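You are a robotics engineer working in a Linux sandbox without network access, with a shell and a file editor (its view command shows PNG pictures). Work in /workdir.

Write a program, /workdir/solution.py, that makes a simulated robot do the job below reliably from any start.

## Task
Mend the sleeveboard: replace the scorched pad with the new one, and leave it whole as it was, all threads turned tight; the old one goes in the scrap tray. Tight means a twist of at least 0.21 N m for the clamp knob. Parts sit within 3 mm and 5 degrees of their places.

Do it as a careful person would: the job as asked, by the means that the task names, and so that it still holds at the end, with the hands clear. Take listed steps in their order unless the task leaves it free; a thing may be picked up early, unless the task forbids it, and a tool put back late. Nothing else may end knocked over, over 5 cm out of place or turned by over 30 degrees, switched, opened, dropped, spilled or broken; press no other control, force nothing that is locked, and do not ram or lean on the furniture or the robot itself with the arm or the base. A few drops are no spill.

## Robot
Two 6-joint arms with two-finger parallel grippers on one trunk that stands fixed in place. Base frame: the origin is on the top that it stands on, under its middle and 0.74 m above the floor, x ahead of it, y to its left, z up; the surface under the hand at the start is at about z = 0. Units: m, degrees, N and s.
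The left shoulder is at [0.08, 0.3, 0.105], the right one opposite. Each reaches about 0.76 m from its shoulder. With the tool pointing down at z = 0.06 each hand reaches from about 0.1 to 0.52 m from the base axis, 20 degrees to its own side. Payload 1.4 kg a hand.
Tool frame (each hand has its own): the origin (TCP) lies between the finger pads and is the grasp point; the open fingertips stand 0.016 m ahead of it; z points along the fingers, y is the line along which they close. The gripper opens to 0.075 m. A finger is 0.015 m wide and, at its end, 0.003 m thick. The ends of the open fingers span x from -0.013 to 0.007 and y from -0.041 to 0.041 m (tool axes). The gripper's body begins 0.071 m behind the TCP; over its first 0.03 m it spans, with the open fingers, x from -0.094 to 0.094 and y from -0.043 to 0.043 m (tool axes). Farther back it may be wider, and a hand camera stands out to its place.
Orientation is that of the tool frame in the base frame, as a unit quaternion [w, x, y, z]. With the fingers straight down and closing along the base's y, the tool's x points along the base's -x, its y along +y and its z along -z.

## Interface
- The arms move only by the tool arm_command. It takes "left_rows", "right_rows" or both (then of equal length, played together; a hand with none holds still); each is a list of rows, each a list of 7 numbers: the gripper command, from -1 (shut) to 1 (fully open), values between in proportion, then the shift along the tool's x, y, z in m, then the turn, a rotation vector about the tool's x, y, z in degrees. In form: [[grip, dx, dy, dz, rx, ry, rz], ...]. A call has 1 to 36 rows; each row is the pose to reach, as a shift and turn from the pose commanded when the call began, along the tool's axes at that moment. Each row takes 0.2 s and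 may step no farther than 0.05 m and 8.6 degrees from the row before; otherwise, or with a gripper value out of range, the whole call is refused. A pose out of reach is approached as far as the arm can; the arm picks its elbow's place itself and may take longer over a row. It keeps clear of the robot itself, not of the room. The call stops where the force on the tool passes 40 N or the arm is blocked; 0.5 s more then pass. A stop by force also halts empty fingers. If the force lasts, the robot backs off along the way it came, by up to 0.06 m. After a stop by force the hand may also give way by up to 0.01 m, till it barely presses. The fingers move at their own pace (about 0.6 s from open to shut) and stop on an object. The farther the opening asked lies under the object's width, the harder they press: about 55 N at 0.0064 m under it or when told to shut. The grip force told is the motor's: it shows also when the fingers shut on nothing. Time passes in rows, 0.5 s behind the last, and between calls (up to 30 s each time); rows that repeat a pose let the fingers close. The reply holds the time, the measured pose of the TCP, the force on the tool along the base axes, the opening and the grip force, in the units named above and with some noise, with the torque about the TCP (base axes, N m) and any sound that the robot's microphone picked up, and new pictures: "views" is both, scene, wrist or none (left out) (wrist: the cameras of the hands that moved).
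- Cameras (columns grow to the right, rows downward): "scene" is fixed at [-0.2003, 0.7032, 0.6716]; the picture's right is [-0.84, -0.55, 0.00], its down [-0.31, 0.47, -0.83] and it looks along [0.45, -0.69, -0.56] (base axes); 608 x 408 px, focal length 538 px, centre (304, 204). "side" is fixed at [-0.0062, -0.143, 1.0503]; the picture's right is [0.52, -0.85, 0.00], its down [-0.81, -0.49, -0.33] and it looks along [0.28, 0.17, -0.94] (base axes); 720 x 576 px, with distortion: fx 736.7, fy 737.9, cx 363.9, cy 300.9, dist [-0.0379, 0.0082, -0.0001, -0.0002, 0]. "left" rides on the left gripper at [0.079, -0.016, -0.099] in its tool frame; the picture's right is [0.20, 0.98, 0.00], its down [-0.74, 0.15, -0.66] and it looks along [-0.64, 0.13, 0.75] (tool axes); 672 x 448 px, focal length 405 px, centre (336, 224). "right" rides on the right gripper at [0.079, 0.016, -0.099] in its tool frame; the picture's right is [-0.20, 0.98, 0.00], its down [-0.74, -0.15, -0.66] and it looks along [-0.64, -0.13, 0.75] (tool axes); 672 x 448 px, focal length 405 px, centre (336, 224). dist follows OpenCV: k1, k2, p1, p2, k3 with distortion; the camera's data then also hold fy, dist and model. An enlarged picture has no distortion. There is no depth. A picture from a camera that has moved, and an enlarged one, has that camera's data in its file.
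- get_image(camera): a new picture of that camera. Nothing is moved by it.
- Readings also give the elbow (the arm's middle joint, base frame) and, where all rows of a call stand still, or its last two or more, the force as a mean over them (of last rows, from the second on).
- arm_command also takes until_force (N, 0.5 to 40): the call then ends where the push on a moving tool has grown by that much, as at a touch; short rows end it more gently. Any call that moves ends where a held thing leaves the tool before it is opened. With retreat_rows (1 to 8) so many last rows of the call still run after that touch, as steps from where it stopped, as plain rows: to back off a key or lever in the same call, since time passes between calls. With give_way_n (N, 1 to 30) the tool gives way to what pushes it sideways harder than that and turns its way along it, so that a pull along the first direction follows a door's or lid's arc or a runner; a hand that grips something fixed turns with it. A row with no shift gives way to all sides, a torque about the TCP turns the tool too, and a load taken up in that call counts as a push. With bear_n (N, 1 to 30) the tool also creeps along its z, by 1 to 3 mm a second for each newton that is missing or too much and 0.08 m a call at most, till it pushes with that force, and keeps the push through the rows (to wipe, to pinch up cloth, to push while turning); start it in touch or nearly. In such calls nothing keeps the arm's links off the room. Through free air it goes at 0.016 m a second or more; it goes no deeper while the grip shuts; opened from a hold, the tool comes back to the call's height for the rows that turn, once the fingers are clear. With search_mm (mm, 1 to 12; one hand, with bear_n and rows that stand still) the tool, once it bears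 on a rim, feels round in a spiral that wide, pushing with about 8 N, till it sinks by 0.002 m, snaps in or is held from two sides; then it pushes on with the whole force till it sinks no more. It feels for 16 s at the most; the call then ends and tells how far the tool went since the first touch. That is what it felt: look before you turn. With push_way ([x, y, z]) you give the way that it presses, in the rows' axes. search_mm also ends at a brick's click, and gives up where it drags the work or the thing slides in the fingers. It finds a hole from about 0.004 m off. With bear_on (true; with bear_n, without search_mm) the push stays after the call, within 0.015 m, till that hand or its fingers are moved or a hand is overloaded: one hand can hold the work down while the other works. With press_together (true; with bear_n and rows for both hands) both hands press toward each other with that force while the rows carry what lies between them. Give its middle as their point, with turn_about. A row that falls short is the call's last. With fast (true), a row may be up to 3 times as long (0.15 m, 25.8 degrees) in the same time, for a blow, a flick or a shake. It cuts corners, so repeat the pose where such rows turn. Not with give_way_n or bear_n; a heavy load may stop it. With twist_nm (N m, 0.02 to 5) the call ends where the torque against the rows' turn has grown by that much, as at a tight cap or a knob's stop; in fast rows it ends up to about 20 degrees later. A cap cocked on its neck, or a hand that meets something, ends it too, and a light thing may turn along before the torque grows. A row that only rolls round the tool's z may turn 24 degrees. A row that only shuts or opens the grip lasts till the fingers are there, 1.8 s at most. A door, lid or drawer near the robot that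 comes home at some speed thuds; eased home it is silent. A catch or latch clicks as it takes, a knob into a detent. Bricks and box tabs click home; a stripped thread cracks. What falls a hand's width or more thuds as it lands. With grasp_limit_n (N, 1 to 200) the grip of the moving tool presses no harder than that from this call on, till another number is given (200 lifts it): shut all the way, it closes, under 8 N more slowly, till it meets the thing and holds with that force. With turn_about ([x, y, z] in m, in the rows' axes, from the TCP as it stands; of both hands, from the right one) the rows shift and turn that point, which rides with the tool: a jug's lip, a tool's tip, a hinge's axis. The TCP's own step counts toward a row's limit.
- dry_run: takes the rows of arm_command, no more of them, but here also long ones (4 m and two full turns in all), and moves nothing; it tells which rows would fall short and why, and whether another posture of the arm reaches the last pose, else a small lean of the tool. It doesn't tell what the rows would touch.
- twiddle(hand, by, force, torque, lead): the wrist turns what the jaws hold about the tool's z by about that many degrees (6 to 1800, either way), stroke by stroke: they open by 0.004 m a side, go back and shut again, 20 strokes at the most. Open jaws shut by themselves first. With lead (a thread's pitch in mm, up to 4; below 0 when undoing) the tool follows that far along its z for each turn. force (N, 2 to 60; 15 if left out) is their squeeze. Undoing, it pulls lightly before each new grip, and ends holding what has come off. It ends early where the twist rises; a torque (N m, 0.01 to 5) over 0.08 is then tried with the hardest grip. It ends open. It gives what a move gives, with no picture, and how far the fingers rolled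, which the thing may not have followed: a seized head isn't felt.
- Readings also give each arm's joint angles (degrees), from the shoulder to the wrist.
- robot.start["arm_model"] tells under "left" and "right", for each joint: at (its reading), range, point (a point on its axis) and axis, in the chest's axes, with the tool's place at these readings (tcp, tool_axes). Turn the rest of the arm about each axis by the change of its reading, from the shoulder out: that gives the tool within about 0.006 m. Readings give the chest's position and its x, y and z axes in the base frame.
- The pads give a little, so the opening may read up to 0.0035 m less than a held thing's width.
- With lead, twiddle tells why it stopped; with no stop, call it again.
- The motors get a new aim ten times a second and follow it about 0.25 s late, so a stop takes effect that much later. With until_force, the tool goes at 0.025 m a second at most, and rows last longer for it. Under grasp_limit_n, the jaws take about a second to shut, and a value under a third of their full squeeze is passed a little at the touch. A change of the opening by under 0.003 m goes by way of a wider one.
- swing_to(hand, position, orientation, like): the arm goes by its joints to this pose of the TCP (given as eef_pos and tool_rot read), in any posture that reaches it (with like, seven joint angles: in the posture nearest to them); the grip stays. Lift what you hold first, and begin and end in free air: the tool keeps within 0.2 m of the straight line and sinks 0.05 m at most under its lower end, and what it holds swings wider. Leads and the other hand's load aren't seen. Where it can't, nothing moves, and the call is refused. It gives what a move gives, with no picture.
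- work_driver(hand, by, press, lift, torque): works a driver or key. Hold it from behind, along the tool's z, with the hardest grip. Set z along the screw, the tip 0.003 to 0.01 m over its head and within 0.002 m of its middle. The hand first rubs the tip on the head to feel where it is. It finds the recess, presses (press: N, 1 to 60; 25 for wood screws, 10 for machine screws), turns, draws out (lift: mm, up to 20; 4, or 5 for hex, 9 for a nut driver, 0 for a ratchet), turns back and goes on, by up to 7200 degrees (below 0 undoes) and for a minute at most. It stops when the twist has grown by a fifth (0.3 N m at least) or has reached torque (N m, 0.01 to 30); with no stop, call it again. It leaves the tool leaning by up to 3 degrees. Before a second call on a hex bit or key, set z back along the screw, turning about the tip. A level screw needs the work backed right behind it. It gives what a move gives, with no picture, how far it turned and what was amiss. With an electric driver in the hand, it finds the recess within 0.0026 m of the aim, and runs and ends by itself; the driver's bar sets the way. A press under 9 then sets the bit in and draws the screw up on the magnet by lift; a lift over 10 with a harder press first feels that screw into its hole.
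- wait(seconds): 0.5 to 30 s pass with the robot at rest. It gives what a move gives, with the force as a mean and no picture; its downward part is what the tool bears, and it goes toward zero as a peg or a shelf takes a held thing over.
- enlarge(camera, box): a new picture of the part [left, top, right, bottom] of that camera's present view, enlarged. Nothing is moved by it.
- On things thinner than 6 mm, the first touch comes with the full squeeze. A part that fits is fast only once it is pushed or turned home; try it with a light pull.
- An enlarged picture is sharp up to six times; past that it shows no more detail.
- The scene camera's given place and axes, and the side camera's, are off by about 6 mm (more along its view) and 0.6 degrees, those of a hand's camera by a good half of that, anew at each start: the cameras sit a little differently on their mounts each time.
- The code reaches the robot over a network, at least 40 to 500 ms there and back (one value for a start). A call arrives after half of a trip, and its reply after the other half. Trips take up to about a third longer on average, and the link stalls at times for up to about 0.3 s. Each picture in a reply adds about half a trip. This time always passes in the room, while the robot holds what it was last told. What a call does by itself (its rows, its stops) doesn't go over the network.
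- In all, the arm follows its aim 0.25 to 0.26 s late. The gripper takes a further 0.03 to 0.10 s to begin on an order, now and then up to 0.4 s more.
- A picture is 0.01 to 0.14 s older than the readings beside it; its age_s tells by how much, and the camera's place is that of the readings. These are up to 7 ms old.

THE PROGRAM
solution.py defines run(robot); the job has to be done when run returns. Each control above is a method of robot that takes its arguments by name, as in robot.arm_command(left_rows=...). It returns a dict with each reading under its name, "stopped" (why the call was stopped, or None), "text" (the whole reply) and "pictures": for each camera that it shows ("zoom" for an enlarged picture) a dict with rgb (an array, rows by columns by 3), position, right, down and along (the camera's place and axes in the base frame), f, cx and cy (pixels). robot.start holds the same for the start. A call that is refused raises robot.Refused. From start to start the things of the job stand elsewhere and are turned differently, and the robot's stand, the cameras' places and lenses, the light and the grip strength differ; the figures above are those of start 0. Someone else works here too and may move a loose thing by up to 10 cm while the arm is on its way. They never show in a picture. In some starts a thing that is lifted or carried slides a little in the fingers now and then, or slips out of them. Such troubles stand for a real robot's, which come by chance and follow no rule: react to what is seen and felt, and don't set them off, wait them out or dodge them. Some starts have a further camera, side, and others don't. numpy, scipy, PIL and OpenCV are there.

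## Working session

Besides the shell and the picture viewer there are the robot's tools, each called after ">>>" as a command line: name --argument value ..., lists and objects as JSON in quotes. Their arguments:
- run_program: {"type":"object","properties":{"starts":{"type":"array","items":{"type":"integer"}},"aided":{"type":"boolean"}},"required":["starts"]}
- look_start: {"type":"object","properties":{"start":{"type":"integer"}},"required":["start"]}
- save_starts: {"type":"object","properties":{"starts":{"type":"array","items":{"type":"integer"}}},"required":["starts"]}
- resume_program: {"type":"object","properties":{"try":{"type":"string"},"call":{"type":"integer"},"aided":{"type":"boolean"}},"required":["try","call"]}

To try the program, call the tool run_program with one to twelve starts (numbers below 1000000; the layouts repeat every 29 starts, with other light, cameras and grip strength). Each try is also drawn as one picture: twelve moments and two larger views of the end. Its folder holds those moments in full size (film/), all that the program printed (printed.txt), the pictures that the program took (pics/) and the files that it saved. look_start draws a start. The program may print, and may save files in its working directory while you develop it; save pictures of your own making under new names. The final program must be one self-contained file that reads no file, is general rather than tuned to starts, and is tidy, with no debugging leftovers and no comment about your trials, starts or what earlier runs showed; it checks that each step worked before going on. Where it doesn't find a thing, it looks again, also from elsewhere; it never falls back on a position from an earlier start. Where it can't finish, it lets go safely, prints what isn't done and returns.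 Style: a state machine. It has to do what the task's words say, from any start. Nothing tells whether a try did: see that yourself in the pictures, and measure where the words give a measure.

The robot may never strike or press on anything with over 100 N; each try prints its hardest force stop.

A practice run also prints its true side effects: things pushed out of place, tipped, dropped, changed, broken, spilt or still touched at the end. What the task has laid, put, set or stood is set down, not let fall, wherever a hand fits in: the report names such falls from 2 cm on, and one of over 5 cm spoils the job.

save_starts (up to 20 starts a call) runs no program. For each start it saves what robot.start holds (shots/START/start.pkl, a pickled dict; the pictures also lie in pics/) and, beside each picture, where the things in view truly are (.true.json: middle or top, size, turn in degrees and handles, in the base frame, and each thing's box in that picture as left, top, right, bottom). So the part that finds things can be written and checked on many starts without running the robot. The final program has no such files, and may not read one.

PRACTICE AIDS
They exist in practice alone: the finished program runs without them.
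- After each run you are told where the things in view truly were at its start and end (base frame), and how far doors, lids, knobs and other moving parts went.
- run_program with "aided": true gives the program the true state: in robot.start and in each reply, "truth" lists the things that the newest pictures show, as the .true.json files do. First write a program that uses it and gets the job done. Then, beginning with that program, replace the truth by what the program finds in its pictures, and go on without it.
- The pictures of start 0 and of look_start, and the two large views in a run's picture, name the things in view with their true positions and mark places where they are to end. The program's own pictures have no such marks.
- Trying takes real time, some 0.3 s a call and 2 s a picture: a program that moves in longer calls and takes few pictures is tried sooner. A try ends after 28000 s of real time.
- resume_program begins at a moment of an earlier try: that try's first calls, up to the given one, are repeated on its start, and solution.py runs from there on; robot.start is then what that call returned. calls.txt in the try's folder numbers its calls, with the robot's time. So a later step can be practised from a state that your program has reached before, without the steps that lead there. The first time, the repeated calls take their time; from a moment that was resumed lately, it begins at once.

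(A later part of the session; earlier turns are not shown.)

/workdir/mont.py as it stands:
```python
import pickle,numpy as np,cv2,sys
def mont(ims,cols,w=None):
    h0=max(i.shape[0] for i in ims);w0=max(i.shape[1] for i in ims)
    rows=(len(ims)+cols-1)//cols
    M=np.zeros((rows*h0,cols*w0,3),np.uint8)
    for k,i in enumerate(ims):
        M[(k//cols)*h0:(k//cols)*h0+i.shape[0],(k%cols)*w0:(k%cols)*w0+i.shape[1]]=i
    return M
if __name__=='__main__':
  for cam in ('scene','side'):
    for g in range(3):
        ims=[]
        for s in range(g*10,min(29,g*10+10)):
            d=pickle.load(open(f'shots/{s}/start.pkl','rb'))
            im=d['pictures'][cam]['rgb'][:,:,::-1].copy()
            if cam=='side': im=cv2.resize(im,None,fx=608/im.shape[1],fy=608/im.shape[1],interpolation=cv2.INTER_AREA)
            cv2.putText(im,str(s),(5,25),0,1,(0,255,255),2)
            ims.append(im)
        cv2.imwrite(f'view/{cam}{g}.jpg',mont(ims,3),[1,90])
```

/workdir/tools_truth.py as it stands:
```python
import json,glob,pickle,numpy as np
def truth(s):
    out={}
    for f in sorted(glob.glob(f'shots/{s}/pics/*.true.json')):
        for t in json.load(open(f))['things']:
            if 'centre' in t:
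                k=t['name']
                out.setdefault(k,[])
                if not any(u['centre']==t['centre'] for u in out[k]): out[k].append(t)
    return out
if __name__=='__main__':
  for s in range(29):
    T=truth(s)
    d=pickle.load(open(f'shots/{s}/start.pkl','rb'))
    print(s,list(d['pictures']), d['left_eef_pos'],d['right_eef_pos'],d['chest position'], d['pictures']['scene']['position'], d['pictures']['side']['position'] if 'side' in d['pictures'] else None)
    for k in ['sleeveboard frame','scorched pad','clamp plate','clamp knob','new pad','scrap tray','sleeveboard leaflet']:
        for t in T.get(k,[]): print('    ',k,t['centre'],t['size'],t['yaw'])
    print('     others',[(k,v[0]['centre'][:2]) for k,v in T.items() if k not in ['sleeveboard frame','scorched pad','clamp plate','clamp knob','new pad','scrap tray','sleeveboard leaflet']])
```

View /workdir/view/a.png

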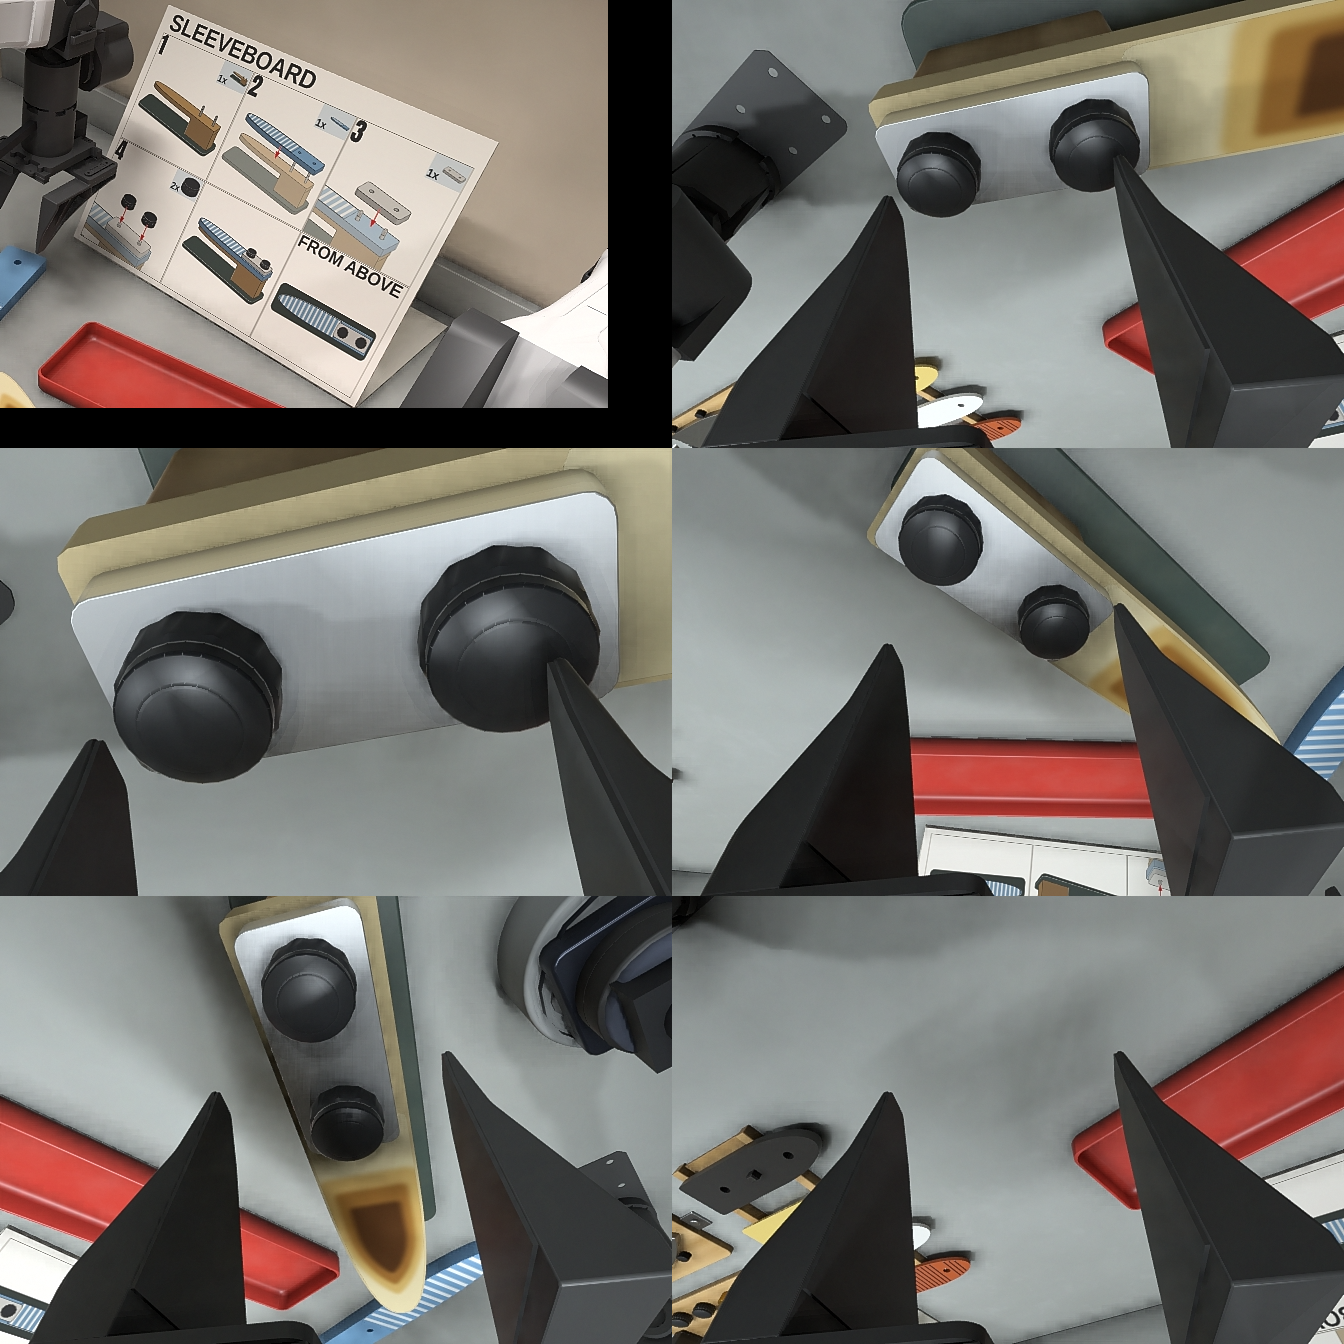

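```bash
cd /workdir
cat > kin.py <<'E'
import numpy as np
from scipy.spatial.transform import Rotation as Ro
def rot(axis,deg):
    a=np.asarray(axis,float); a=a/np.linalg.norm(a); t=np.radians(deg)
    K=np.array([[0,-a[2],a[1]],[a[2],0,-a[0]],[-a[1],a[0],0]])
    return np.eye(3)+np.sin(t)*K+(1-np.cos(t))*K@K
def down(yaw,tilt=0):
    return rot([0,0,1],yaw)@np.diag([-1.,1,-1])@rot([0,1,0],tilt)
J=[0,1,3,4,5,6]
class Kin:
    def __init__(s,m,chest=(0,0,0.105)):
        s.at=np.array(m['at'])[J]; s.rng=np.array(m['range'])[J]
        s.pt=np.array(m['point'])[J]+chest; s.ax=np.array(m['axis'])[J]
        s.ax/=np.linalg.norm(s.ax,axis=1)[:,None]
        s.p=np.array(m['tcp'])+chest; s.R=Ro.from_matrix(np.array(m['tool_axes']).T).as_matrix()
    def fk(s,q,full=False):
        R=np.eye(3);t=np.zeros(3);P=[];A=[]
        for i in range(6):
            P.append(R@s.pt[i]+t);A.append(R@s.ax[i])
            Ri=rot(s.ax[i],q[i]-s.at[i]); t=t+R@(s.pt[i]-Ri@s.pt[i]); R=R@Ri
        if full: return R@s.p+t,R@s.R,np.array(P),np.array(A)
        return R@s.p+t,R@s.R
    def ik(s,p,R,q0=None):
        if q0 is None:
            q=s.at.copy(); az=np.degrees(np.arctan2(p[1]-s.pt[0][1],p[0]-s.pt[0][0])); q[0]=az*s.ax[0][2]
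            R1=s.fk(q)[1]; d=R1.T@R; q[5]+=np.degrees(np.arctan2(d[1,0]-d[0,1],d[0,0]+d[1,1]))*np.sign(s.ax[5]@s.R[:,2])
        else: q=np.array(q0,float)
        for it in range(40):
            p1,R1,P,A=s.fk(q,True)
            e=np.r_[p-p1,0.2*Ro.from_matrix(R@R1.T).as_rotvec()]
            if np.linalg.norm(e)<1e-5: break
            Jm=np.vstack([np.cross(A,p1-P).T,0.2*A.T])
            dq=np.degrees(np.linalg.solve(Jm.T@Jm+1e-5*np.eye(6),Jm.T@e))
            q+=dq*min(1,20/np.abs(dq).max())
        return q,np.linalg.norm(e),np.minimum(q-s.rng[:,0],s.rng[:,1]-q)
E
cat > t1.py <<'E'
from kin import *
import pickle
d=pickle.load(open('shots/2/start.pkl','rb'))
K=Kin(d['arm_model']['right'])
print(K.fk([71.5,0.5,96.2,83.4,90,6.3]))
print('joint4 for tool down; rows z, cols r')
rs=np.arange(0.12,0.52,0.03);print('     ',rs.round(2))
for z in [0.01,0.05,0.1,0.13,0.15,0.17,0.2,0.25]:
    o=[]
    for r in rs:
        q,e,m=K.ik(np.array([0.06+r,-0.3,z]),down(0)); o.append(round(q[3]) if e<1e-3 else -1)
    print(z,o)
for tilt in (-15,-30,-45):
  print('tilt',tilt,down(0,tilt)[:,2])
  for z in [0.01,0.13,0.15,0.2,0.25]:
    o=[]
    for r in rs:
        q,e,m=K.ik(np.array([0.06+r,-0.3,z]),down(0,tilt)); o.append(round(q[3]) if e<1e-3 else -1)
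    print(z,o)
from tools_truth import truth
for s in range(29):
    T=truth(s);f=lambda c,y:round(np.hypot(c[0]-.06,c[1]-y),3)
    print(s,[(f(k['centre'],-.3),f(k['centre'],.3)) for k in T['clamp knob']],'pad',f(T['scorched pad'][0]['centre'],-.3),f(T['scorched pad'][0]['centre'],.3),'new',f(T['new pad'][0]['centre'],.3),'tray',[(f(k['centre'],-.3),f(k['centre'],.3)) for k in T.get('scrap tray',[])])
E
python3 t1.py | sed 's/np.float64//g'
```

```text
(array([ 0.12786731, -0.08182707,  0.15983588]), array([[-4.19543710e-01, -9.07734982e-01, -5.26791505e-04],
       [-9.07733458e-01,  4.19543980e-01, -1.67865929e-03],
       [ 1.74478997e-03, -2.26084672e-04, -9.99998452e-01]]))
joint4 for tool down; rows z, cols r
      [0.12 0.15 0.18 0.21 0.24 0.27 0.3  0.33 0.36 0.39 0.42 0.45 0.48 0.51]
0.01 [52, 49, 48, 48, 49, 50, 52, 55, 59, 63, 69, 77, -1, -1]
0.05 [63, 60, 59, 58, 58, 59, 61, 63, 67, 71, 77, 88, -1, -1]
0.1 [75, 72, 71, 70, 70, 70, 72, 74, 78, 83, 91, -1, -1, -1]
0.13 [82, 79, 78, 77, 77, 77, 79, 81, 85, 91, 105, -1, -1, -1]
0.15 [86, 84, 82, 81, 81, 82, 83, 86, 90, 97, -1, -1, -1, -1]
0.17 [90, 88, 87, 86, 86, 87, 88, 91, 96, 108, -1, -1, -1, -1]
0.2 [97, 95, 93, 93, 93, 94, 96, 100, 108, -1, -1, -1, -1, -1]
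0.25 [108, 106, 105, 105, 106, 108, 113, -1, -1, -1, -1, -1, -1, -1]
tilt -15 [ 0.25881905  0.         -0.96592583]
0.01 [48, 42, 38, 36, 34, 34, 35, 36, 38, 40, 44, 48, 53, 61]
0.13 [75, 71, 68, 65, 63, 62, 62, 63, 64, 67, 70, 76, 90, -1]
0.15 [79, 75, 72, 70, 68, 67, 67, 67, 69, 72, 75, 82, -1, -1]
0.2 [89, 85, 83, 81, 79, 78, 79, 80, 82, 85, 93, -1, -1, -1]
0.25 [99, 96, 94, 92, 91, 91, 92, 94, 99, -1, -1, -1, -1, -1]
tilt -30 [ 0.5        0.        -0.8660254]
0.01 [49, 38, 30, 23, 19, 17, 16, 16, 16, 18, 20, 23, 26, 30]
0.13 [70, 63, 58, 54, 50, 47, 45, 44, 44, 45, 46, 48, 52, 57]
0.15 [73, 67, 62, 58, 54, 52, 50, 49, 49, 49, 51, 53, 57, 62]
0.2 [81, 76, 72, 68, 65, 63, 61, 60, 60, 61, 63, 66, 72, -1]
0.25 [89, 85, 81, 78, 76, 74, 73, 72, 73, 74, 78, 86, -1, -1]
tilt -45 [ 0.70710678  0.         -0.70710678]
0.01 [58, 42, 26, 13, 4, -2, -5, -7, -8, -7, -6, -4, -1, 2]
0.13 [65, 57, 49, 43, 37, 32, 28, 25, 24, 23, 23, 23, 25, 27]
0.15 [67, 59, 52, 46, 41, 36, 33, 30, 28, 27, 27, 28, 29, 32]
0.2 [72, 66, 60, 55, 51, 47, 44, 41, 40, 39, 39, 39, 41, 44]
0.25 [79, 73, 68, 64, 60, 57, 54, 52, 51, 50, 50, 52, 54, 58]
0 [((0.293), (0.396)), ((0.264), (0.456))] pad 0.336 0.329 new 0.298 tray [((0.377), (0.521))]
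1 [((0.219), (0.481)), ((0.177), (0.536))] pad 0.274 0.422 new 0.375 tray [((0.373), (0.543))]
2 [((0.258), (0.364)), ((0.198), (0.414))] pad 0.325 0.314 new 0.256 tray [((0.462), (0.45))]
3 [((0.316), (0.316)), ((0.257), (0.359))] pad 0.382 0.272 new 0.33 tray [((0.379), (0.576))]
4 [((0.244), (0.474)), ((0.233), (0.535))] pad 0.271 0.407 new 0.378 tray [((0.373), (0.619))]
5 [((0.207), (0.467)), ((0.164), (0.523))] pad 0.264 0.405 new 0.309 tray [((0.419), (0.566))]
6 [((0.269), (0.448)), ((0.268), (0.507))] pad 0.285 0.383 new 0.42 tray [((0.372), (0.663))]
7 [((0.269), (0.441)), ((0.255), (0.501))] pad 0.299 0.374 new 0.379 tray [((0.344), (0.661))]
8 [((0.449), (0.242)), ((0.39), (0.282))] pad 0.516 0.207 new 0.216 tray [((0.612), (0.333))]
9 [((0.317), (0.419)), ((0.269), (0.469))] pad 0.374 0.367 new 0.208 tray []
10 [((0.242), (0.383)), ((0.184), (0.426))] pad 0.309 0.339 new 0.292 tray [((0.409), (0.51))]
11 [((0.313), (0.404)), ((0.263), (0.453))] pad 0.374 0.352 new 0.404 tray [((0.422), (0.547))]
12 [((0.227), (0.435)), ((0.168), (0.478))] pad 0.295 0.392 new 0.252 tray [((0.482), (0.524))]
13 [((0.39), (0.321)), ((0.359), (0.38))] pad 0.433 0.256 new 0.328 tray [((0.445), (0.511))]
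14 [((0.277), (0.498)), ((0.249), (0.553))] pad 0.319 0.438 new 0.239 tray [((0.459), (0.496))]
15 [((0.426), (0.286)), ((0.38), (0.34))] pad 0.483 0.23 new 0.354 tray [((0.353), (0.607))]
16 [((0.22), (0.461)), ((0.184), (0.52))] pad 0.271 0.397 new 0.233 tray [((0.338), (0.547))]
17 [((0.216), (0.431)), ((0.158), (0.481))] pad 0.283 0.379 new 0.367 tray [((0.415), (0.581))]
18 [((0.273), (0.342)), ((0.214), (0.4))] pad 0.34 0.278 new 0.251 tray [((0.376), (0.451))]
19 [((0.247), (0.408)), ((0.209), (0.468))] pad 0.297 0.341 new 0.26 tray [((0.398), (0.535))]
20 [((0.344), (0.351)), ((0.287), (0.393))] pad 0.411 0.311 new 0.357 tray [((0.408), (0.557))]
21 [((0.314), (0.357)), ((0.281), (0.417))] pad 0.359 0.289 new 0.353 tray [((0.409), (0.514))]
22 [((0.205), (0.435)), ((0.145), (0.481))] pad 0.273 0.389 new 0.313 tray [((0.434), (0.54))]
23 [((0.28), (0.347)), ((0.224), (0.405))] pad 0.344 0.283 new 0.265 tray [((0.367), (0.487))]
24 [((0.299), (0.329)), ((0.239), (0.377))] pad 0.366 0.282 new 0.288 tray [((0.374), (0.539))]
25 [((0.258), (0.444)), ((0.227), (0.503))] pad 0.303 0.378 new 0.382 tray [((0.331), (0.66))]
26 [((0.265), (0.48)), ((0.253), (0.539))] pad 0.294 0.413 new 0.234 tray [((0.422), (0.551))]
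27 [((0.199), (0.457)), ((0.147), (0.512))] pad 0.261 0.398 new 0.436 tray [((0.358), (0.488))]
28 [((0.35), (0.348)), ((0.331), (0.409))] pad 0.383 0.281 new 0.246 tray []
```

```bash
cd /workdir; cat > t2.py <<'E'
import json,cv2,numpy as np
from kin import *
from mont import mont
def load(p):
    c=json.load(open(p+'.json')); c['bgr']=cv2.imread(p+'.png'); return c
def proj(c,P):
    Q=(np.asarray(P)-c['position'])@np.array([c['right'],c['down'],c['along']]).T
    return Q[:,:2]/Q[:,2:]*c['f']+[c['cx'],c['cy']]
if __name__=='__main__':
  ims=[]
  R=rot([0,0,1],-115);t=np.array([.17,.008,0])
  for n in ['012_right','017_right','019_right','018_right']:
    c=load('runs/003_start2/pics/'+n);im=c['bgr']
    def poly(P,col=(0,255,0)): cv2.polylines(im,[(proj(c,np.array(P)@R.T+t)*16).astype(np.int32)],True,col,1,16,4)
    poly([[.048,-.022,.113],[.152,-.022,.113],[.152,.022,.113],[.048,.022,.113]])
    poly([[-.16,-.045,.008],[.16,-.045,.008],[.16,.045,.008],[-.16,.045,.008]],(0,0,255))
    a=np.linspace(0,6.283,30)
    for x in (.07,.13): poly(np.c_[x+.016*np.cos(a),.016*np.sin(a),a*0+.128])
    ims.append(im)
  cv2.imwrite('view/a.png',mont(ims,2))
E
python3 t2.py
```

```text
(no output)
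```

View /workdir/view/a.png

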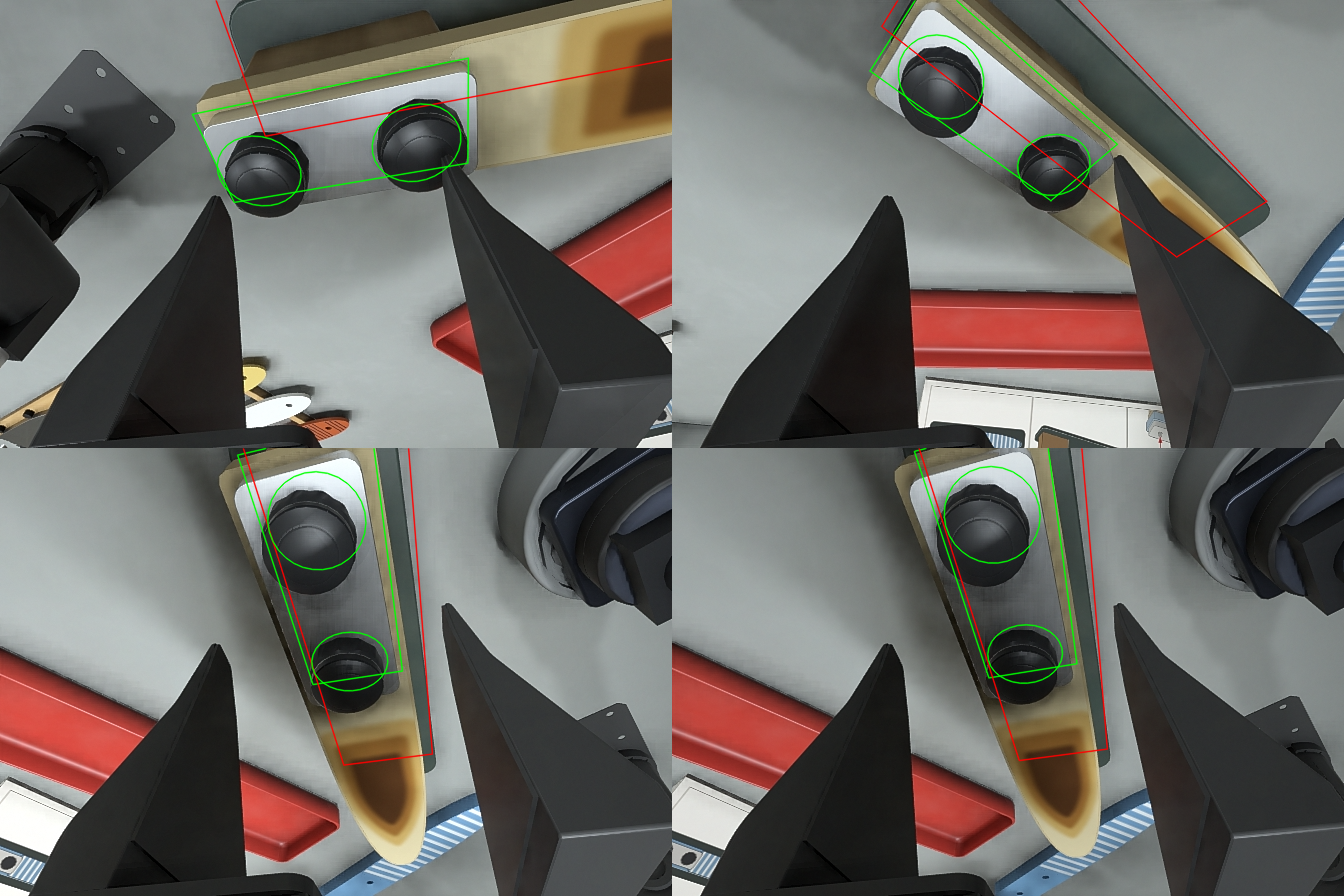

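```bash
cd /workdir; cat > dev.py <<'E'
import numpy as np, time, cv2, pickle
from kin import *
def Rq(q): return Ro.from_quat([q[1],q[2],q[3],q[0]]).as_matrix()
def proj(c,P):
    Q=(np.atleast_2d(P)-c['position'])@np.array([c['right'],c['down'],c['along']]).T
    return Q[:,:2]/Q[:,2:]*c['f']+[c['cx'],c['cy']]
def unproj(c,uv,z):
    d=np.array(c['along'])+(uv[0]-c['cx'])/c['f']*np.array(c['right'])+(uv[1]-c['cy'])/c['f']*np.array(c['down'])
    return c['position']+d*(z-c['position'][2])/d[2]
class Dev:
    def __init__(s,robot):
        s.robot=robot;s.r=robot.start
        m=robot.start.get('arm_model') or pickle.load(open('/workdir/shots/2/start.pkl','rb'))['arm_model']
        s.K={h:Kin(m[h]) for h in m}; s.grip={'left':1,'right':1}; s.T={}; s.note(robot.start)
    def note(s,r):
        if 'clock' in r: s.r=r
        if r.get('truth'):
            n={}
            for t in r['truth']:
                if 'centre' in t: n.setdefault(t['name'],[]).append(t)
            s.T.update(n)
        return r
    def pose(s,h): return np.array(s.r[h+'_eef_pos']),Rq(s.r[h+'_tool_rot'])
    def q(s,h): return np.array(s.r[h+'_joint angles'])[J]
    def show(s,h,tag=''):
        r=s.r
        extra=[l for l in r['text'].split('\n') if not l.startswith(('left_','right_','clock','chest','left joints','right joints'))]
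        print(tag,r['clock'],h,r[h+'_eef_pos'],'F',r[h+'_wrist_force'],'T',r[h+'_wrist_torque'],'op',r[h+'_opening'],r[h+'_gripper_force'],'q',s.q(h).tolist(),r['stopped'],extra)
    def play(s,h,poses,**k):
        p0,R0=s.pose(h)
        rows=[[float(x) for x in (s.grip[h],*(R0.T@(p-p0)),*Ro.from_matrix(R0.T@R).as_rotvec(degrees=True))] for p,R in poses]
        return s.note(s.robot.arm_command(**{h+'_rows':rows},**k))
    def line(s,h,p,R=None,step=0.03,hold=0,**k):
        p0,R0=s.pose(h);p=np.array(p,float)
        if R is None: R=R0
        rv=Ro.from_matrix(R0.T@R).as_rotvec()
        n=int(max(1,np.ceil(np.linalg.norm(p-p0)/step),np.ceil(np.degrees(np.linalg.norm(rv))/7)))
        return s.play(h,[(p0+(p-p0)*min(1,(i+1)/n),R0@Ro.from_rotvec(rv*min(1,(i+1)/n)).as_matrix()) for i in range(n+hold)],**k)
    def go(s,h,p,R):
        q1,e,m=s.K[h].ik(np.array(p),R); assert e<1e-3 and m.min()>0,(q1,e,m)
        q0=s.q(h);n=int(np.ceil(np.abs(q1-q0).max()/4))+1
        n=min(n,36)
        s.play(h,[s.K[h].fk(q0+(q1-q0)*(i+1)/n) for i in range(n)])
        s.fine(h,p,R)
    def fine(s,h,p,R,n=3):
        for i in range(n):
            if np.linalg.norm(s.pose(h)[0]-p)<0.0007 and np.linalg.norm(Ro.from_matrix(s.pose(h)[1].T@R).as_rotvec())<0.01: break
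            s.line(h,p,R)
    def jaws(s,h,g,**k):
        s.grip[h]=g; return s.play(h,[s.pose(h)]*2,**k)
    def pic(s,c): return s.note(s.robot.get_image(camera=c))['pictures'][c]
    def zoom(s,c,P,w,cam=None):
        cam=cam or s.pic(c); u,v=proj(cam,P)[0]; H,W=cam['rgb'].shape[:2]; hh=w*H/W
        x=np.clip(u-w/2,0,W-w);y=np.clip(v-hh/2,0,H-hh)
        return s.note(s.robot.enlarge(camera=c,box=[int(x),int(y),int(x+w),int(y+hh)]))['pictures']['zoom']
    def blob(s,h,P):
        c=s.pic(h); g=cv2.GaussianBlur(c['rgb'].max(2).astype(np.float32),(0,0),1.5)
        u,v=proj(c,P)[0]; r=0.016*c['f']/((P-c['position'])@c['along'])*1.05
        Y,X=np.mgrid[-70:71,-70:71];D=np.hypot(X,Y)
        k=((D<r)&(D>r-6))*-1.0;k/=-k.sum();k2=((D>r+2)&(D<r+8))*1.0;k+=k2/k2.sum()
        sc=cv2.filter2D(np.log(g+10),-1,k.astype(np.float32));Y,X=np.mgrid[:448,:672];sc[np.hypot(X-u,Y-v)>40]=-9
        y,x=np.unravel_index(sc.argmax(),sc.shape)
        return unproj(c,(x,y),P[2])
    def truth(s,*names):
        for n in names: print('   ',n,[(t['centre'],t['yaw'],t['tilt']) for t in s.T.get(n,[])])
E
cat > solution.py <<'E'
import sys; sys.path.insert(0,'/workdir')
from dev import *
def run(robot):
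    D=Dev(robot);h='right'
    k=[np.array(t['centre']) for t in D.T['clamp knob']]; yaw=D.T['clamp plate'][0]['yaw']
    R=down(yaw+180)
    D.go(h,[0.3,-0.25,0.165],down(10,-5))
    D.go(h,[*k[1][:2],0.16],R)
    P=D.blob(h,k[1]);print(P-k[1])
    D.line(h,[*P[:2],0.145],R);D.fine(h,np.r_[P[:2],0.145],R)
    P=D.blob(h,k[1]);print(P-k[1])
    D.grip[h]=0.3
    D.line(h,[*P[:2],0.10],R,until_force=8,step=0.005); D.show(h,'touch')
    p=D.pose(h)[0]; D.pic(h)
    D.line(h,p+[0,0,0.004],R);D.show(h,'up')
    D.jaws(h,-1);D.show(h,'shut');D.pic(h)
    for i in range(7):
        r=D.note(robot.twiddle(hand=h,by=-360,force=30,torque=1.0,lead=-1.5)); D.show(h,'tw')
        D.pic(h);D.truth('clamp knob','sleeveboard frame')
        if D.r[h+'_gripper_force']>5: break
E
```

```text
(no output)
```

>>> run_program --starts '[2]' --aided true

```text
start 2: the program ran to its end; ended at 146 s after 21 calls; force stops 0; side effects: sleeve clamp is still touched; picture: runs/004_start2/film.png
truly, at the start (base frame, m): sleeveboard frame middle [0.17, 0.008, 0.06], turned -115.0 degrees; new pad middle [0.316, 0.298, 0.008], turned 17.0 degrees; clamp plate middle [0.128, -0.082, 0.107], turned -115.0 degrees; clamp knob middle [0.14, -0.055, 0.122], turned -115.0 degrees; clamp knob middle [0.115, -0.11, 0.122], turned -115.0 degrees; scorched pad middle [0.169, 0.006, 0.093], turned -115.0 degrees; scrap tray top [0.403, 0.009, 0.004], turned -78.0 degrees; insulating board middle [0.414, -0.434, 0.014], turned -90.0 degrees; mica sheet middle [0.336, -0.443, 0.014], turned -90.0 degrees; plate rest middle [0.373, -0.461, 0.006], turned -90.0 degrees; heating element middle [0.492, -0.443, 0.045], turned -90.0 degrees; pressure plate middle [0.258,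 -0.434, 0.021], turned -90.0 degrees; sleeveboard leaflet middle [0.633, 0.129, 0.133], turned -89.0 degrees; scrap tray middle [0.403, 0.009, 0.013], turned -78.0 degrees; brass thumb nut middle [0.4, -0.61, 0.017], turned -90.0 degrees; ceramic sleeve middle [0.456, -0.61, 0.03], turned -90.0 degrees
truly, at the end (base frame, m): sleeveboard frame middle [0.17, 0.008, 0.06], turned -115.0 degrees; new pad middle [0.316, 0.298, 0.008], turned 17.0 degrees; clamp plate middle [0.128, -0.083, 0.107], turned -115.0 degrees; clamp knob middle [0.14, -0.055, 0.122], turned -115.0 degrees; clamp knob middle [0.115, -0.11, 0.122], turned 5.0 degrees; scorched pad middle [0.169, 0.006, 0.093], turned -115.0 degrees; scrap tray top [0.403, 0.009, 0.004], turned -78.0 degrees; sleeveboard leaflet middle [0.633, 0.129, 0.133], turned -89.0 degrees; scrap tray middle [0.403, 0.009, 0.013], turned -78.0 degrees; pressure plate middle [0.258, -0.434, 0.021], turned -90.0 degrees; mica sheet middle [0.336, -0.443, 0.014], turned -90.0 degrees
[0.00848387 0.00547185 0.        ]
[0.00823049 0.00579391 0.        ]
touch 15.6 right [0.1222, -0.1051, 0.132] F [-0.3, -0.1, 0.9] T [-0.03, 0.02, 0.0] op 0.049 0.2 q [70.9, -5.0, 107.8, 77.3, 89.7, 5.7] stopped in row 6 (right hand): the force on the tool changed by as much as was asked; the commanded pose now lies on the row's line, as far along as the tool got ["stopped in row 6 (right hand): the force on the tool changed by as much as was asked; the commanded pose now lies on the row's line, as far along as the tool got"]
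up 16.6 right [0.1221, -0.1055, 0.1333] F [0.0, -1.4, -1.8] T [0.02, 0.01, 0.02] op 0.049 0.1 q [70.8, -5.0, 107.6, 77.8, 89.7, 5.7] None []
shut 17.9 right [0.1203, -0.1044, 0.1335] F [-0.7, -1.2, 0.8] T [-0.1, -0.22, 0.04] op 0.0307 58.1 q [71.0, -4.9, 107.5, 77.7, 89.3, 6.3] None []
tw 86.8 right [0.1194, -0.1064, 0.1364] F [0.7, -0.8, 0.7] T [-0.07, -0.06, -0.03] op 0.0748 0.0 q [86.1, -16.5, 116.1, 79.3, 90.8, -84.9] None ['fingers rolled: -119.0', 'strokes: 4']
    clamp knob [([0.14, -0.055, 0.122], -115.0, 0), ([0.115, -0.11, 0.122], 4.0, 0)]
    sleeveboard frame [([0.17, 0.008, 0.06], -115.0, 0)]
tw 145.4 right [0.1088, -0.1069, 0.1256] F [2.4, -0.6, 0.1] T [0.25, 0.16, 0.32] op 0.0535 26.3 q [89.6, -22.0, 122.5, 79.8, 93.2, -119.7] the arm has no room for the strokes ['fingers rolled: -2.0', 'strokes: 4', 'stopped: the arm has no room for the strokes']
    clamp knob [([0.14, -0.055, 0.122], -115.0, 0), ([0.115, -0.11, 0.122], 5.0, 0)]
    sleeveboard frame [([0.17, 0.008, 0.06], -115.0, 0)]
```

```bash
cd /workdir; cat > pv.py <<'E'
import sys,glob,cv2,os
from mont import mont
# usage: pv.py rundir first last [cols] [scale] [filter]
run=sorted(glob.glob('runs/*'+sys.argv[1]+'*'))[-1]; a,b=int(sys.argv[2]),int(sys.argv[3]); cols=int(sys.argv[4]) if len(sys.argv)>4 else 2
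sc=float(sys.argv[5]) if len(sys.argv)>5 else 1; fl=sys.argv[6] if len(sys.argv)>6 else ''
ims=[]
for f in sorted(glob.glob(run+'/pics/*.png')):
    n=os.path.basename(f)
    if a<=int(n.split('_')[0])<=b and fl in n and int(n.split('_')[0])>0:
        im=cv2.imread(f); im=cv2.resize(im,None,fx=sc*672/im.shape[1],fy=sc*672/im.shape[1],interpolation=cv2.INTER_AREA); cv2.putText(im,n[:-4],(4,16),0,.5,(0,255,255),1); ims.append(im)
print(run,len(ims)); cv2.imwrite('view/a.jpg',mont(ims,cols),[1,92])
E
python3 pv.py 004_ 1 100 3 0.7
```

```text
runs/004_start2 6
```

View /workdir/view/a.jpg

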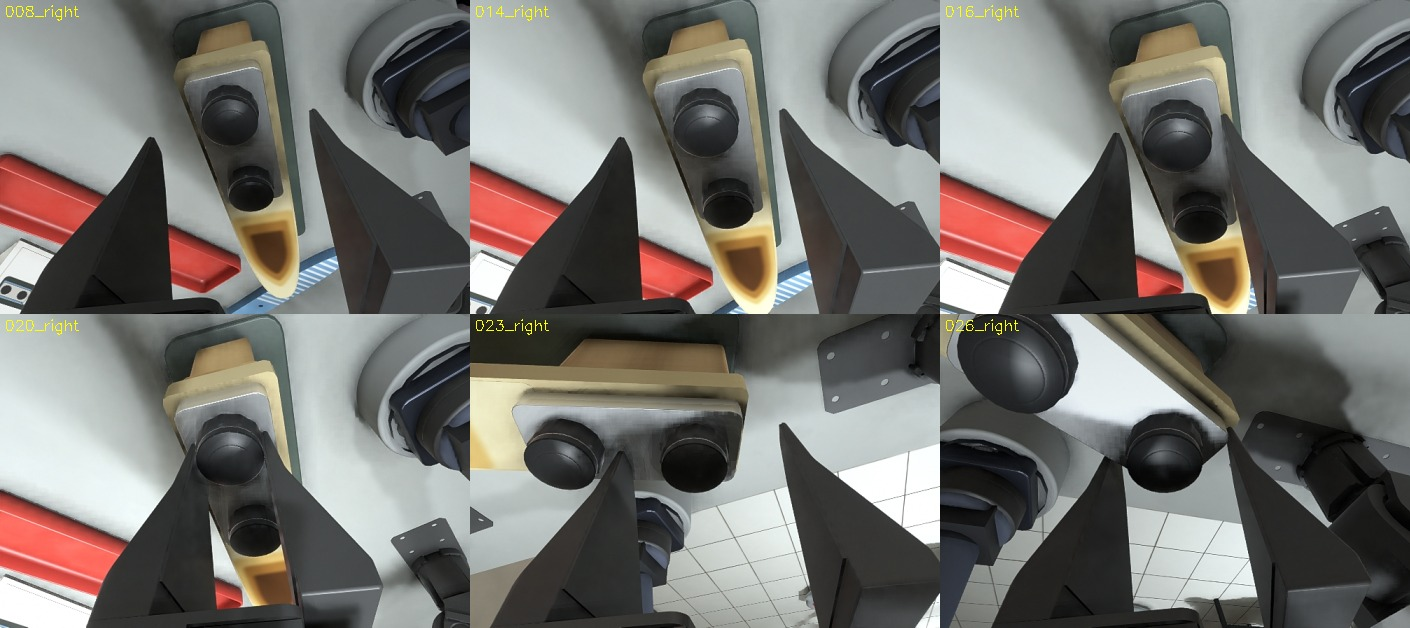

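```bash
cd /workdir
cat runs/004_start2/calls.txt | tr '\n' ';'; cat > solution.py <<'E'
import sys; sys.path.insert(0,'/workdir')
from dev import *
def run(robot):
    D=Dev(robot);h='right'
    D.grip[h]=0.3
    p0,R0=D.pose(h); p0=p0+[-.001,0,0]; yaw=65
    t0=time.time()
    for i in range(6):
        D.grip[h]=0.25
        D.line(h,p0,down(yaw-50),hold=1);D.fine(h,p0,down(yaw-50),1)
        D.show(h,'back')
        D.jaws(h,-1,grasp_limit_n=30);D.show(h,'shut')
        if i==0:
            for j in range(4):
                D.play(h,[(D.pose(h)[0],D.pose(h)[1]@rot([0,0,1],-3))]*3);D.show(h,'  step')
        D.line(h,D.pose(h)[0],down(yaw+60),hold=2);D.show(h,'turned')
        D.pic(h);D.truth('clamp knob','sleeveboard frame')
        D.jaws(h,0.25)
        print(time.time()-t0)
E
```

```text
1 2.2 s arm_command;2 3.1 s arm_command;3 7.1 s arm_command;4 8.0 s arm_command;5 8.9 s arm_command;6 9.8 s arm_command;7 9.9 s get_image;8 10.9 s arm_command;9 11.8 s arm_command;10 12.6 s arm_command;11 13.5 s arm_command;12 13.6 s get_image;13 15.6 s arm_command;14 15.7 s get_image;15 16.6 s arm_command;16 17.9 s arm_command;17 18.1 s get_image;18 86.8 s twiddle;19 87.0 s get_image;20 145.4 s twiddle;21 145.6 s get_image;
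```

>>> resume_program --try "004_start2" --call 15 --aided true

```text
start 2: the program ran to its end; ended at 95 s after 40 calls; force stops 0; side effects: sleeve clamp is still touched; picture: runs/005_start2/film.png
truly, at the start (base frame, m): sleeveboard frame middle [0.17, 0.008, 0.06], turned -115.0 degrees; new pad middle [0.316, 0.298, 0.008], turned 17.0 degrees; clamp plate middle [0.128, -0.082, 0.107], turned -115.0 degrees; clamp knob middle [0.14, -0.055, 0.122], turned -115.0 degrees; clamp knob middle [0.115, -0.11, 0.122], turned -115.0 degrees; scorched pad middle [0.169, 0.006, 0.093], turned -115.0 degrees; scrap tray top [0.403, 0.009, 0.004], turned -78.0 degrees; insulating board middle [0.414, -0.434, 0.014], turned -90.0 degrees; mica sheet middle [0.336, -0.443, 0.014], turned -90.0 degrees; plate rest middle [0.373, -0.461, 0.006], turned -90.0 degrees; heating element middle [0.492, -0.443, 0.045], turned -90.0 degrees; pressure plate middle [0.258, -0.434, 0.021], turned -90.0 degrees; sleeveboard leaflet middle [0.633, 0.129, 0.133], turned -89.0 degrees; scrap tray middle [0.403, 0.009, 0.013], turned -78.0 degrees; brass thumb nut middle [0.4, -0.61, 0.017], turned -90.0 degrees; ceramic sleeve middle [0.456, -0.61, 0.03], turned -90.0 degrees
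truly, at the end (base frame, m): sleeveboard frame middle [0.17, 0.008, 0.06], turned -115.0 degrees; new pad middle [0.316, 0.298, 0.008], turned 17.0 degrees; clamp plate middle [0.128, -0.083, 0.107], turned -115.0 degrees; clamp knob middle [0.14, -0.055, 0.122], turned -115.0 degrees; clamp knob middle [0.115, -0.11, 0.124], turned -174.0 degrees; scorched pad middle [0.169, 0.006, 0.093], turned -115.0 degrees; scrap tray top [0.403, 0.009, 0.004], turned -78.0 degrees; sleeveboard leaflet middle [0.633, 0.129, 0.133], turned -89.0 degrees; scrap tray middle [0.403, 0.009, 0.013], turned -78.0 degrees; pressure plate middle [0.258, -0.434, 0.021], turned -90.0 degrees; mica sheet middle [0.336, -0.443, 0.014], turned -90.0 degrees
-0.11, 0.123], 104.0, 0)]
    sleeveboard frame [([0.17, 0.008, 0.06], -115.0, 0)]
32.08802342414856
back 50.0 right [0.1224, -0.107, 0.1325] F [0.6, 1.5, 0.7] T [0.01, 0.09, 0.02] op 0.0467 0.2 q [63.2, -9.1, 111.2, 78.1, 90.6, 48.7] None []
shut 51.8 right [0.1235, -0.1063, 0.1327] F [-1.0, 0.6, -0.1] T [-0.01, 0.0, 0.0] op 0.031 28.3 q [63.2, -9.3, 111.3, 77.8, 90.7, 49.0] None []
turned 56.1 right [0.1171, -0.1007, 0.1357] F [-3.2, 4.1, 4.9] T [0.13, -0.31, -0.1] op 0.0311 29.1 q [81.2, -8.9, 110.0, 77.2, 88.8, -42.4] None []
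    clamp knob [([0.14, -0.055, 0.122], -115.0, 0), ([0.115, -0.11, 0.123], -146.0, 0)]
    sleeveboard frame [([0.17, 0.008, 0.06], -115.0, 0)]
46.99254083633423
back 62.6 right [0.1225, -0.1068, 0.1321] F [1.2, 4.2, 2.3] T [0.0, 0.04, 0.05] op 0.047 0.0 q [63.4, -9.3, 111.3, 77.9, 90.7, 48.7] None []
shut 64.5 right [0.1235, -0.106, 0.1319] F [1.4, 2.0, 1.6] T [-0.05, 0.1, 0.03] op 0.0293 27.0 q [63.1, -9.3, 111.4, 77.6, 90.7, 48.7] None []
turned 68.8 right [0.1171, -0.1007, 0.1353] F [-4.1, 3.4, 5.9] T [-0.14, -0.19, -0.11] op 0.0293 27.3 q [80.7, -9.1, 110.2, 77.0, 88.0, -42.9] None []
    clamp knob [([0.14, -0.055, 0.122], -115.0, 0), ([0.115, -0.11, 0.123], -35.0, 0)]
    sleeveboard frame [([0.17, 0.008, 0.06], -115.0, 0)]
62.98944282531738
back 75.2 right [0.1224, -0.1063, 0.1319] F [0.7, 3.7, 1.7] T [-0.02, 0.06, -0.01] op 0.0473 0.1 q [63.1, -8.8, 111.1, 78.0, 90.3, 48.3] None []
shut 77.1 right [0.1235, -0.1059, 0.1317] F [0.1, 2.8, 1.9] T [-0.08, 0.05, 0.05] op 0.0309 28.4 q [62.9, -9.3, 111.5, 77.5, 90.4, 48.6] None []
turned 81.4 right [0.1183, -0.1008, 0.1353] F [-3.3, 3.7, 3.1] T [0.01, -0.31, -0.14] op 0.031 29.9 q [80.8, -8.7, 110.0, 77.3, 88.7, -42.4] None []
    clamp knob [([0.141, -0.056, 0.122], -115.0, 1), ([0.116, -0.11, 0.124], 74.0, 1)]
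    sleeveboard frame [([0.17, 0.008, 0.06], -115.0, 1)]
77.51241993904114
back 87.8 right [0.1225, -0.1057, 0.1325] F [0.5, 1.7, 1.7] T [-0.04, 0.02, 0.09] op 0.047 0.1 q [63.3, -9.1, 111.2, 77.8, 90.5, 48.6] None []
shut 89.6 right [0.1229, -0.1062, 0.132] F [-0.5, 2.4, 0.3] T [-0.24, -0.08, 0.01] op 0.0295 27.9 q [63.2, -9.2, 111.3, 77.7, 90.6, 48.6] None []
turned 93.9 right [0.1177, -0.1009, 0.1352] F [-3.9, 2.1, 4.0] T [0.17, -0.42, -0.06] op 0.0296 27.9 q [80.7, -9.1, 110.3, 76.9, 88.3, -42.6] None []
    clamp knob [([0.141, -0.055, 0.122], -115.0, 0), ([0.115, -0.11, 0.124], -174.0, 0)]
    sleeveboard frame [([0.17, 0.008, 0.06], -115.0, 0)]
92.76912021636963
```

```bash
cd /workdir; head -14 runs/005_start2/printed.txt | cut -c1-220
```

```text
back 20.0 right [0.1224, -0.1062, 0.1334] F [-0.2, 2.3, 2.5] T [0.02, -0.03, -0.01] op 0.047 0.0 q [62.9, -9.2, 111.1, 78.0, 90.1, 48.4] None []
shut 21.8 right [0.1217, -0.1065, 0.1337] F [0.0, 1.6, 2.2] T [-0.05, -0.09, 0.03] op 0.0307 28.9 q [63.0, -9.4, 111.2, 78.1, 90.1, 48.6] None []
  step 23.1 right [0.1214, -0.1064, 0.1337] F [-0.7, 1.9, 0.6] T [-0.26, -0.06, -0.18] op 0.0307 29.1 q [63.1, -9.4, 111.2, 78.0, 90.0, 48.0] None []
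  step 24.3 right [0.1212, -0.1064, 0.1339] F [-1.1, -0.4, -0.3] T [-0.4, -0.11, -0.2] op 0.0307 28.6 q [63.5, -9.3, 111.1, 77.7, 89.9, 45.4] None []
  step 25.6 right [0.1212, -0.1062, 0.134] F [-1.4, 0.3, -0.6] T [-0.34, -0.13, -0.17] op 0.0307 28.7 q [63.9, -9.1, 110.9, 77.5, 89.9, 43.0] None []
  step 26.8 right [0.121, -0.1061, 0.1341] F [-1.6, -0.7, 0.0] T [-0.31, -0.17, -0.16] op 0.031 29.4 q [64.4, -8.8, 110.6, 77.4, 89.8, 40.0] None []
turned 30.9 right [0.1177, -0.1018, 0.1369] F [-2.8, 3.0, 5.4] T [0.13, -0.13, -0.1] op 0.0311 29.0 q [81.2, -8.5, 109.5, 78.3, 88.5, -44.5] None []
    clamp knob [([0.14, -0.055, 0.122], -115.0, 0), ([0.115, -0.11, 0.122], -3.0, 0)]
    sleeveboard frame [([0.17, 0.008, 0.06], -115.0, 0)]
16.246803998947144
back 37.3 right [0.1213, -0.1073, 0.1327] F [-1.1, -0.3, 0.2] T [-0.06, 0.03, 0.08] op 0.0471 0.1 q [63.6, -9.2, 111.3, 78.2, 90.7, 48.6] None []
shut 39.1 right [0.1216, -0.1062, 0.1326] F [1.1, 3.1, -0.3] T [-0.21, 0.04, 0.04] op 0.0295 26.9 q [63.4, -9.3, 111.3, 77.9, 90.5, 48.8] None []
turned 43.4 right [0.1175, -0.1016, 0.1355] F [-2.8, 3.9, 5.2] T [0.03, -0.34, -0.08] op 0.0296 26.3 q [81.2, -8.8, 110.0, 77.4, 88.9, -42.4] None []
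    clamp knob [([0.14, -0.055, 0.122], -115.0, 0), ([0.115, -0.11, 0.123], 104.0, 0)]
```

```bash
cd /workdir; cat > solution.py <<'E'
import sys; sys.path.insert(0,'/workdir')
from dev import *
def run(robot):
    D=Dev(robot);h='right'
    D.grip[h]=0.25
    t0=time.time()
    # read position of the pinned TCP as function of yaw: c + A(yaw)
    def pin(yaw,c):
        a=np.radians(yaw-15); e=np.array([0.004,-0.0005]) 
        def off(y):
            return rot([0,0,1],y-15)[:2,:2]@np.array([0.0014,-0.0050])
        return np.r_[np.array(c[:2])+off(yaw)-off(15)*0,c[2]+0.003*(yaw-15)/110]
    # solve e so that R(110)e-e=(-.0055,.0053)
    M=rot([0,0,1],110)[:2,:2]-np.eye(2); e=np.linalg.solve(M,[-.0055,.0053]); print(e)
    pin=lambda yaw,c: np.r_[np.array(c[:2])+rot([0,0,1],yaw-15)[:2,:2]@e-e,c[2]+0.003*np.clip(yaw-15,0,110)/110]
    def sweep(c,y0,y1,pre=0,post=0,**k):
        n=int(np.ceil(abs(y1-y0)/20)); 
        p0,R0=D.pose(h); ya=np.degrees(np.arctan2(-R0[1,0],-R0[0,0]))
        ys=[y0]*pre+[y0+(y1-y0)*(i+1)/n for i in range(n)]+[y1]*post
        rows=[]
        for y in ys:
            d=R0.T@(pin(y,c)-pin(y0,c)); rows.append([float(x) for x in (D.grip[h],*d,0,0,-(y-y0))])
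        return D.note(robot.arm_command(**{h+'_rows':rows},**k))
    c=np.array([0.1232,-0.106,0.132])
    D.line(h,pin(-10,c),down(-10));D.fine(h,pin(-10,c),down(-10))
    for i in range(8):
        D.jaws(h,-1,grasp_limit_n=25);D.show(h,'shut')
        try: sweep(c,-10,165)
        except robot.Refused as e_: print(e_);return
        D.show(h,'turned')
        D.pic(h);D.truth('clamp knob','sleeveboard frame')
        z=D.pose(h)[0][2]
        if i>=4:
            p,R=D.pose(h); D.play(h,[(p+[0,0,.004],R)]*2);D.show(h,'pull');D.pic(h);D.truth('clamp knob')
            D.play(h,[(D.pose(h)[0]-[0,0,.004],D.pose(h)[1])]*2)
        D.jaws(h,0.2)
        sweep(c,165,-10);D.show(h,'back')
        print(time.time()-t0)
E
```

```text
(no output)
```

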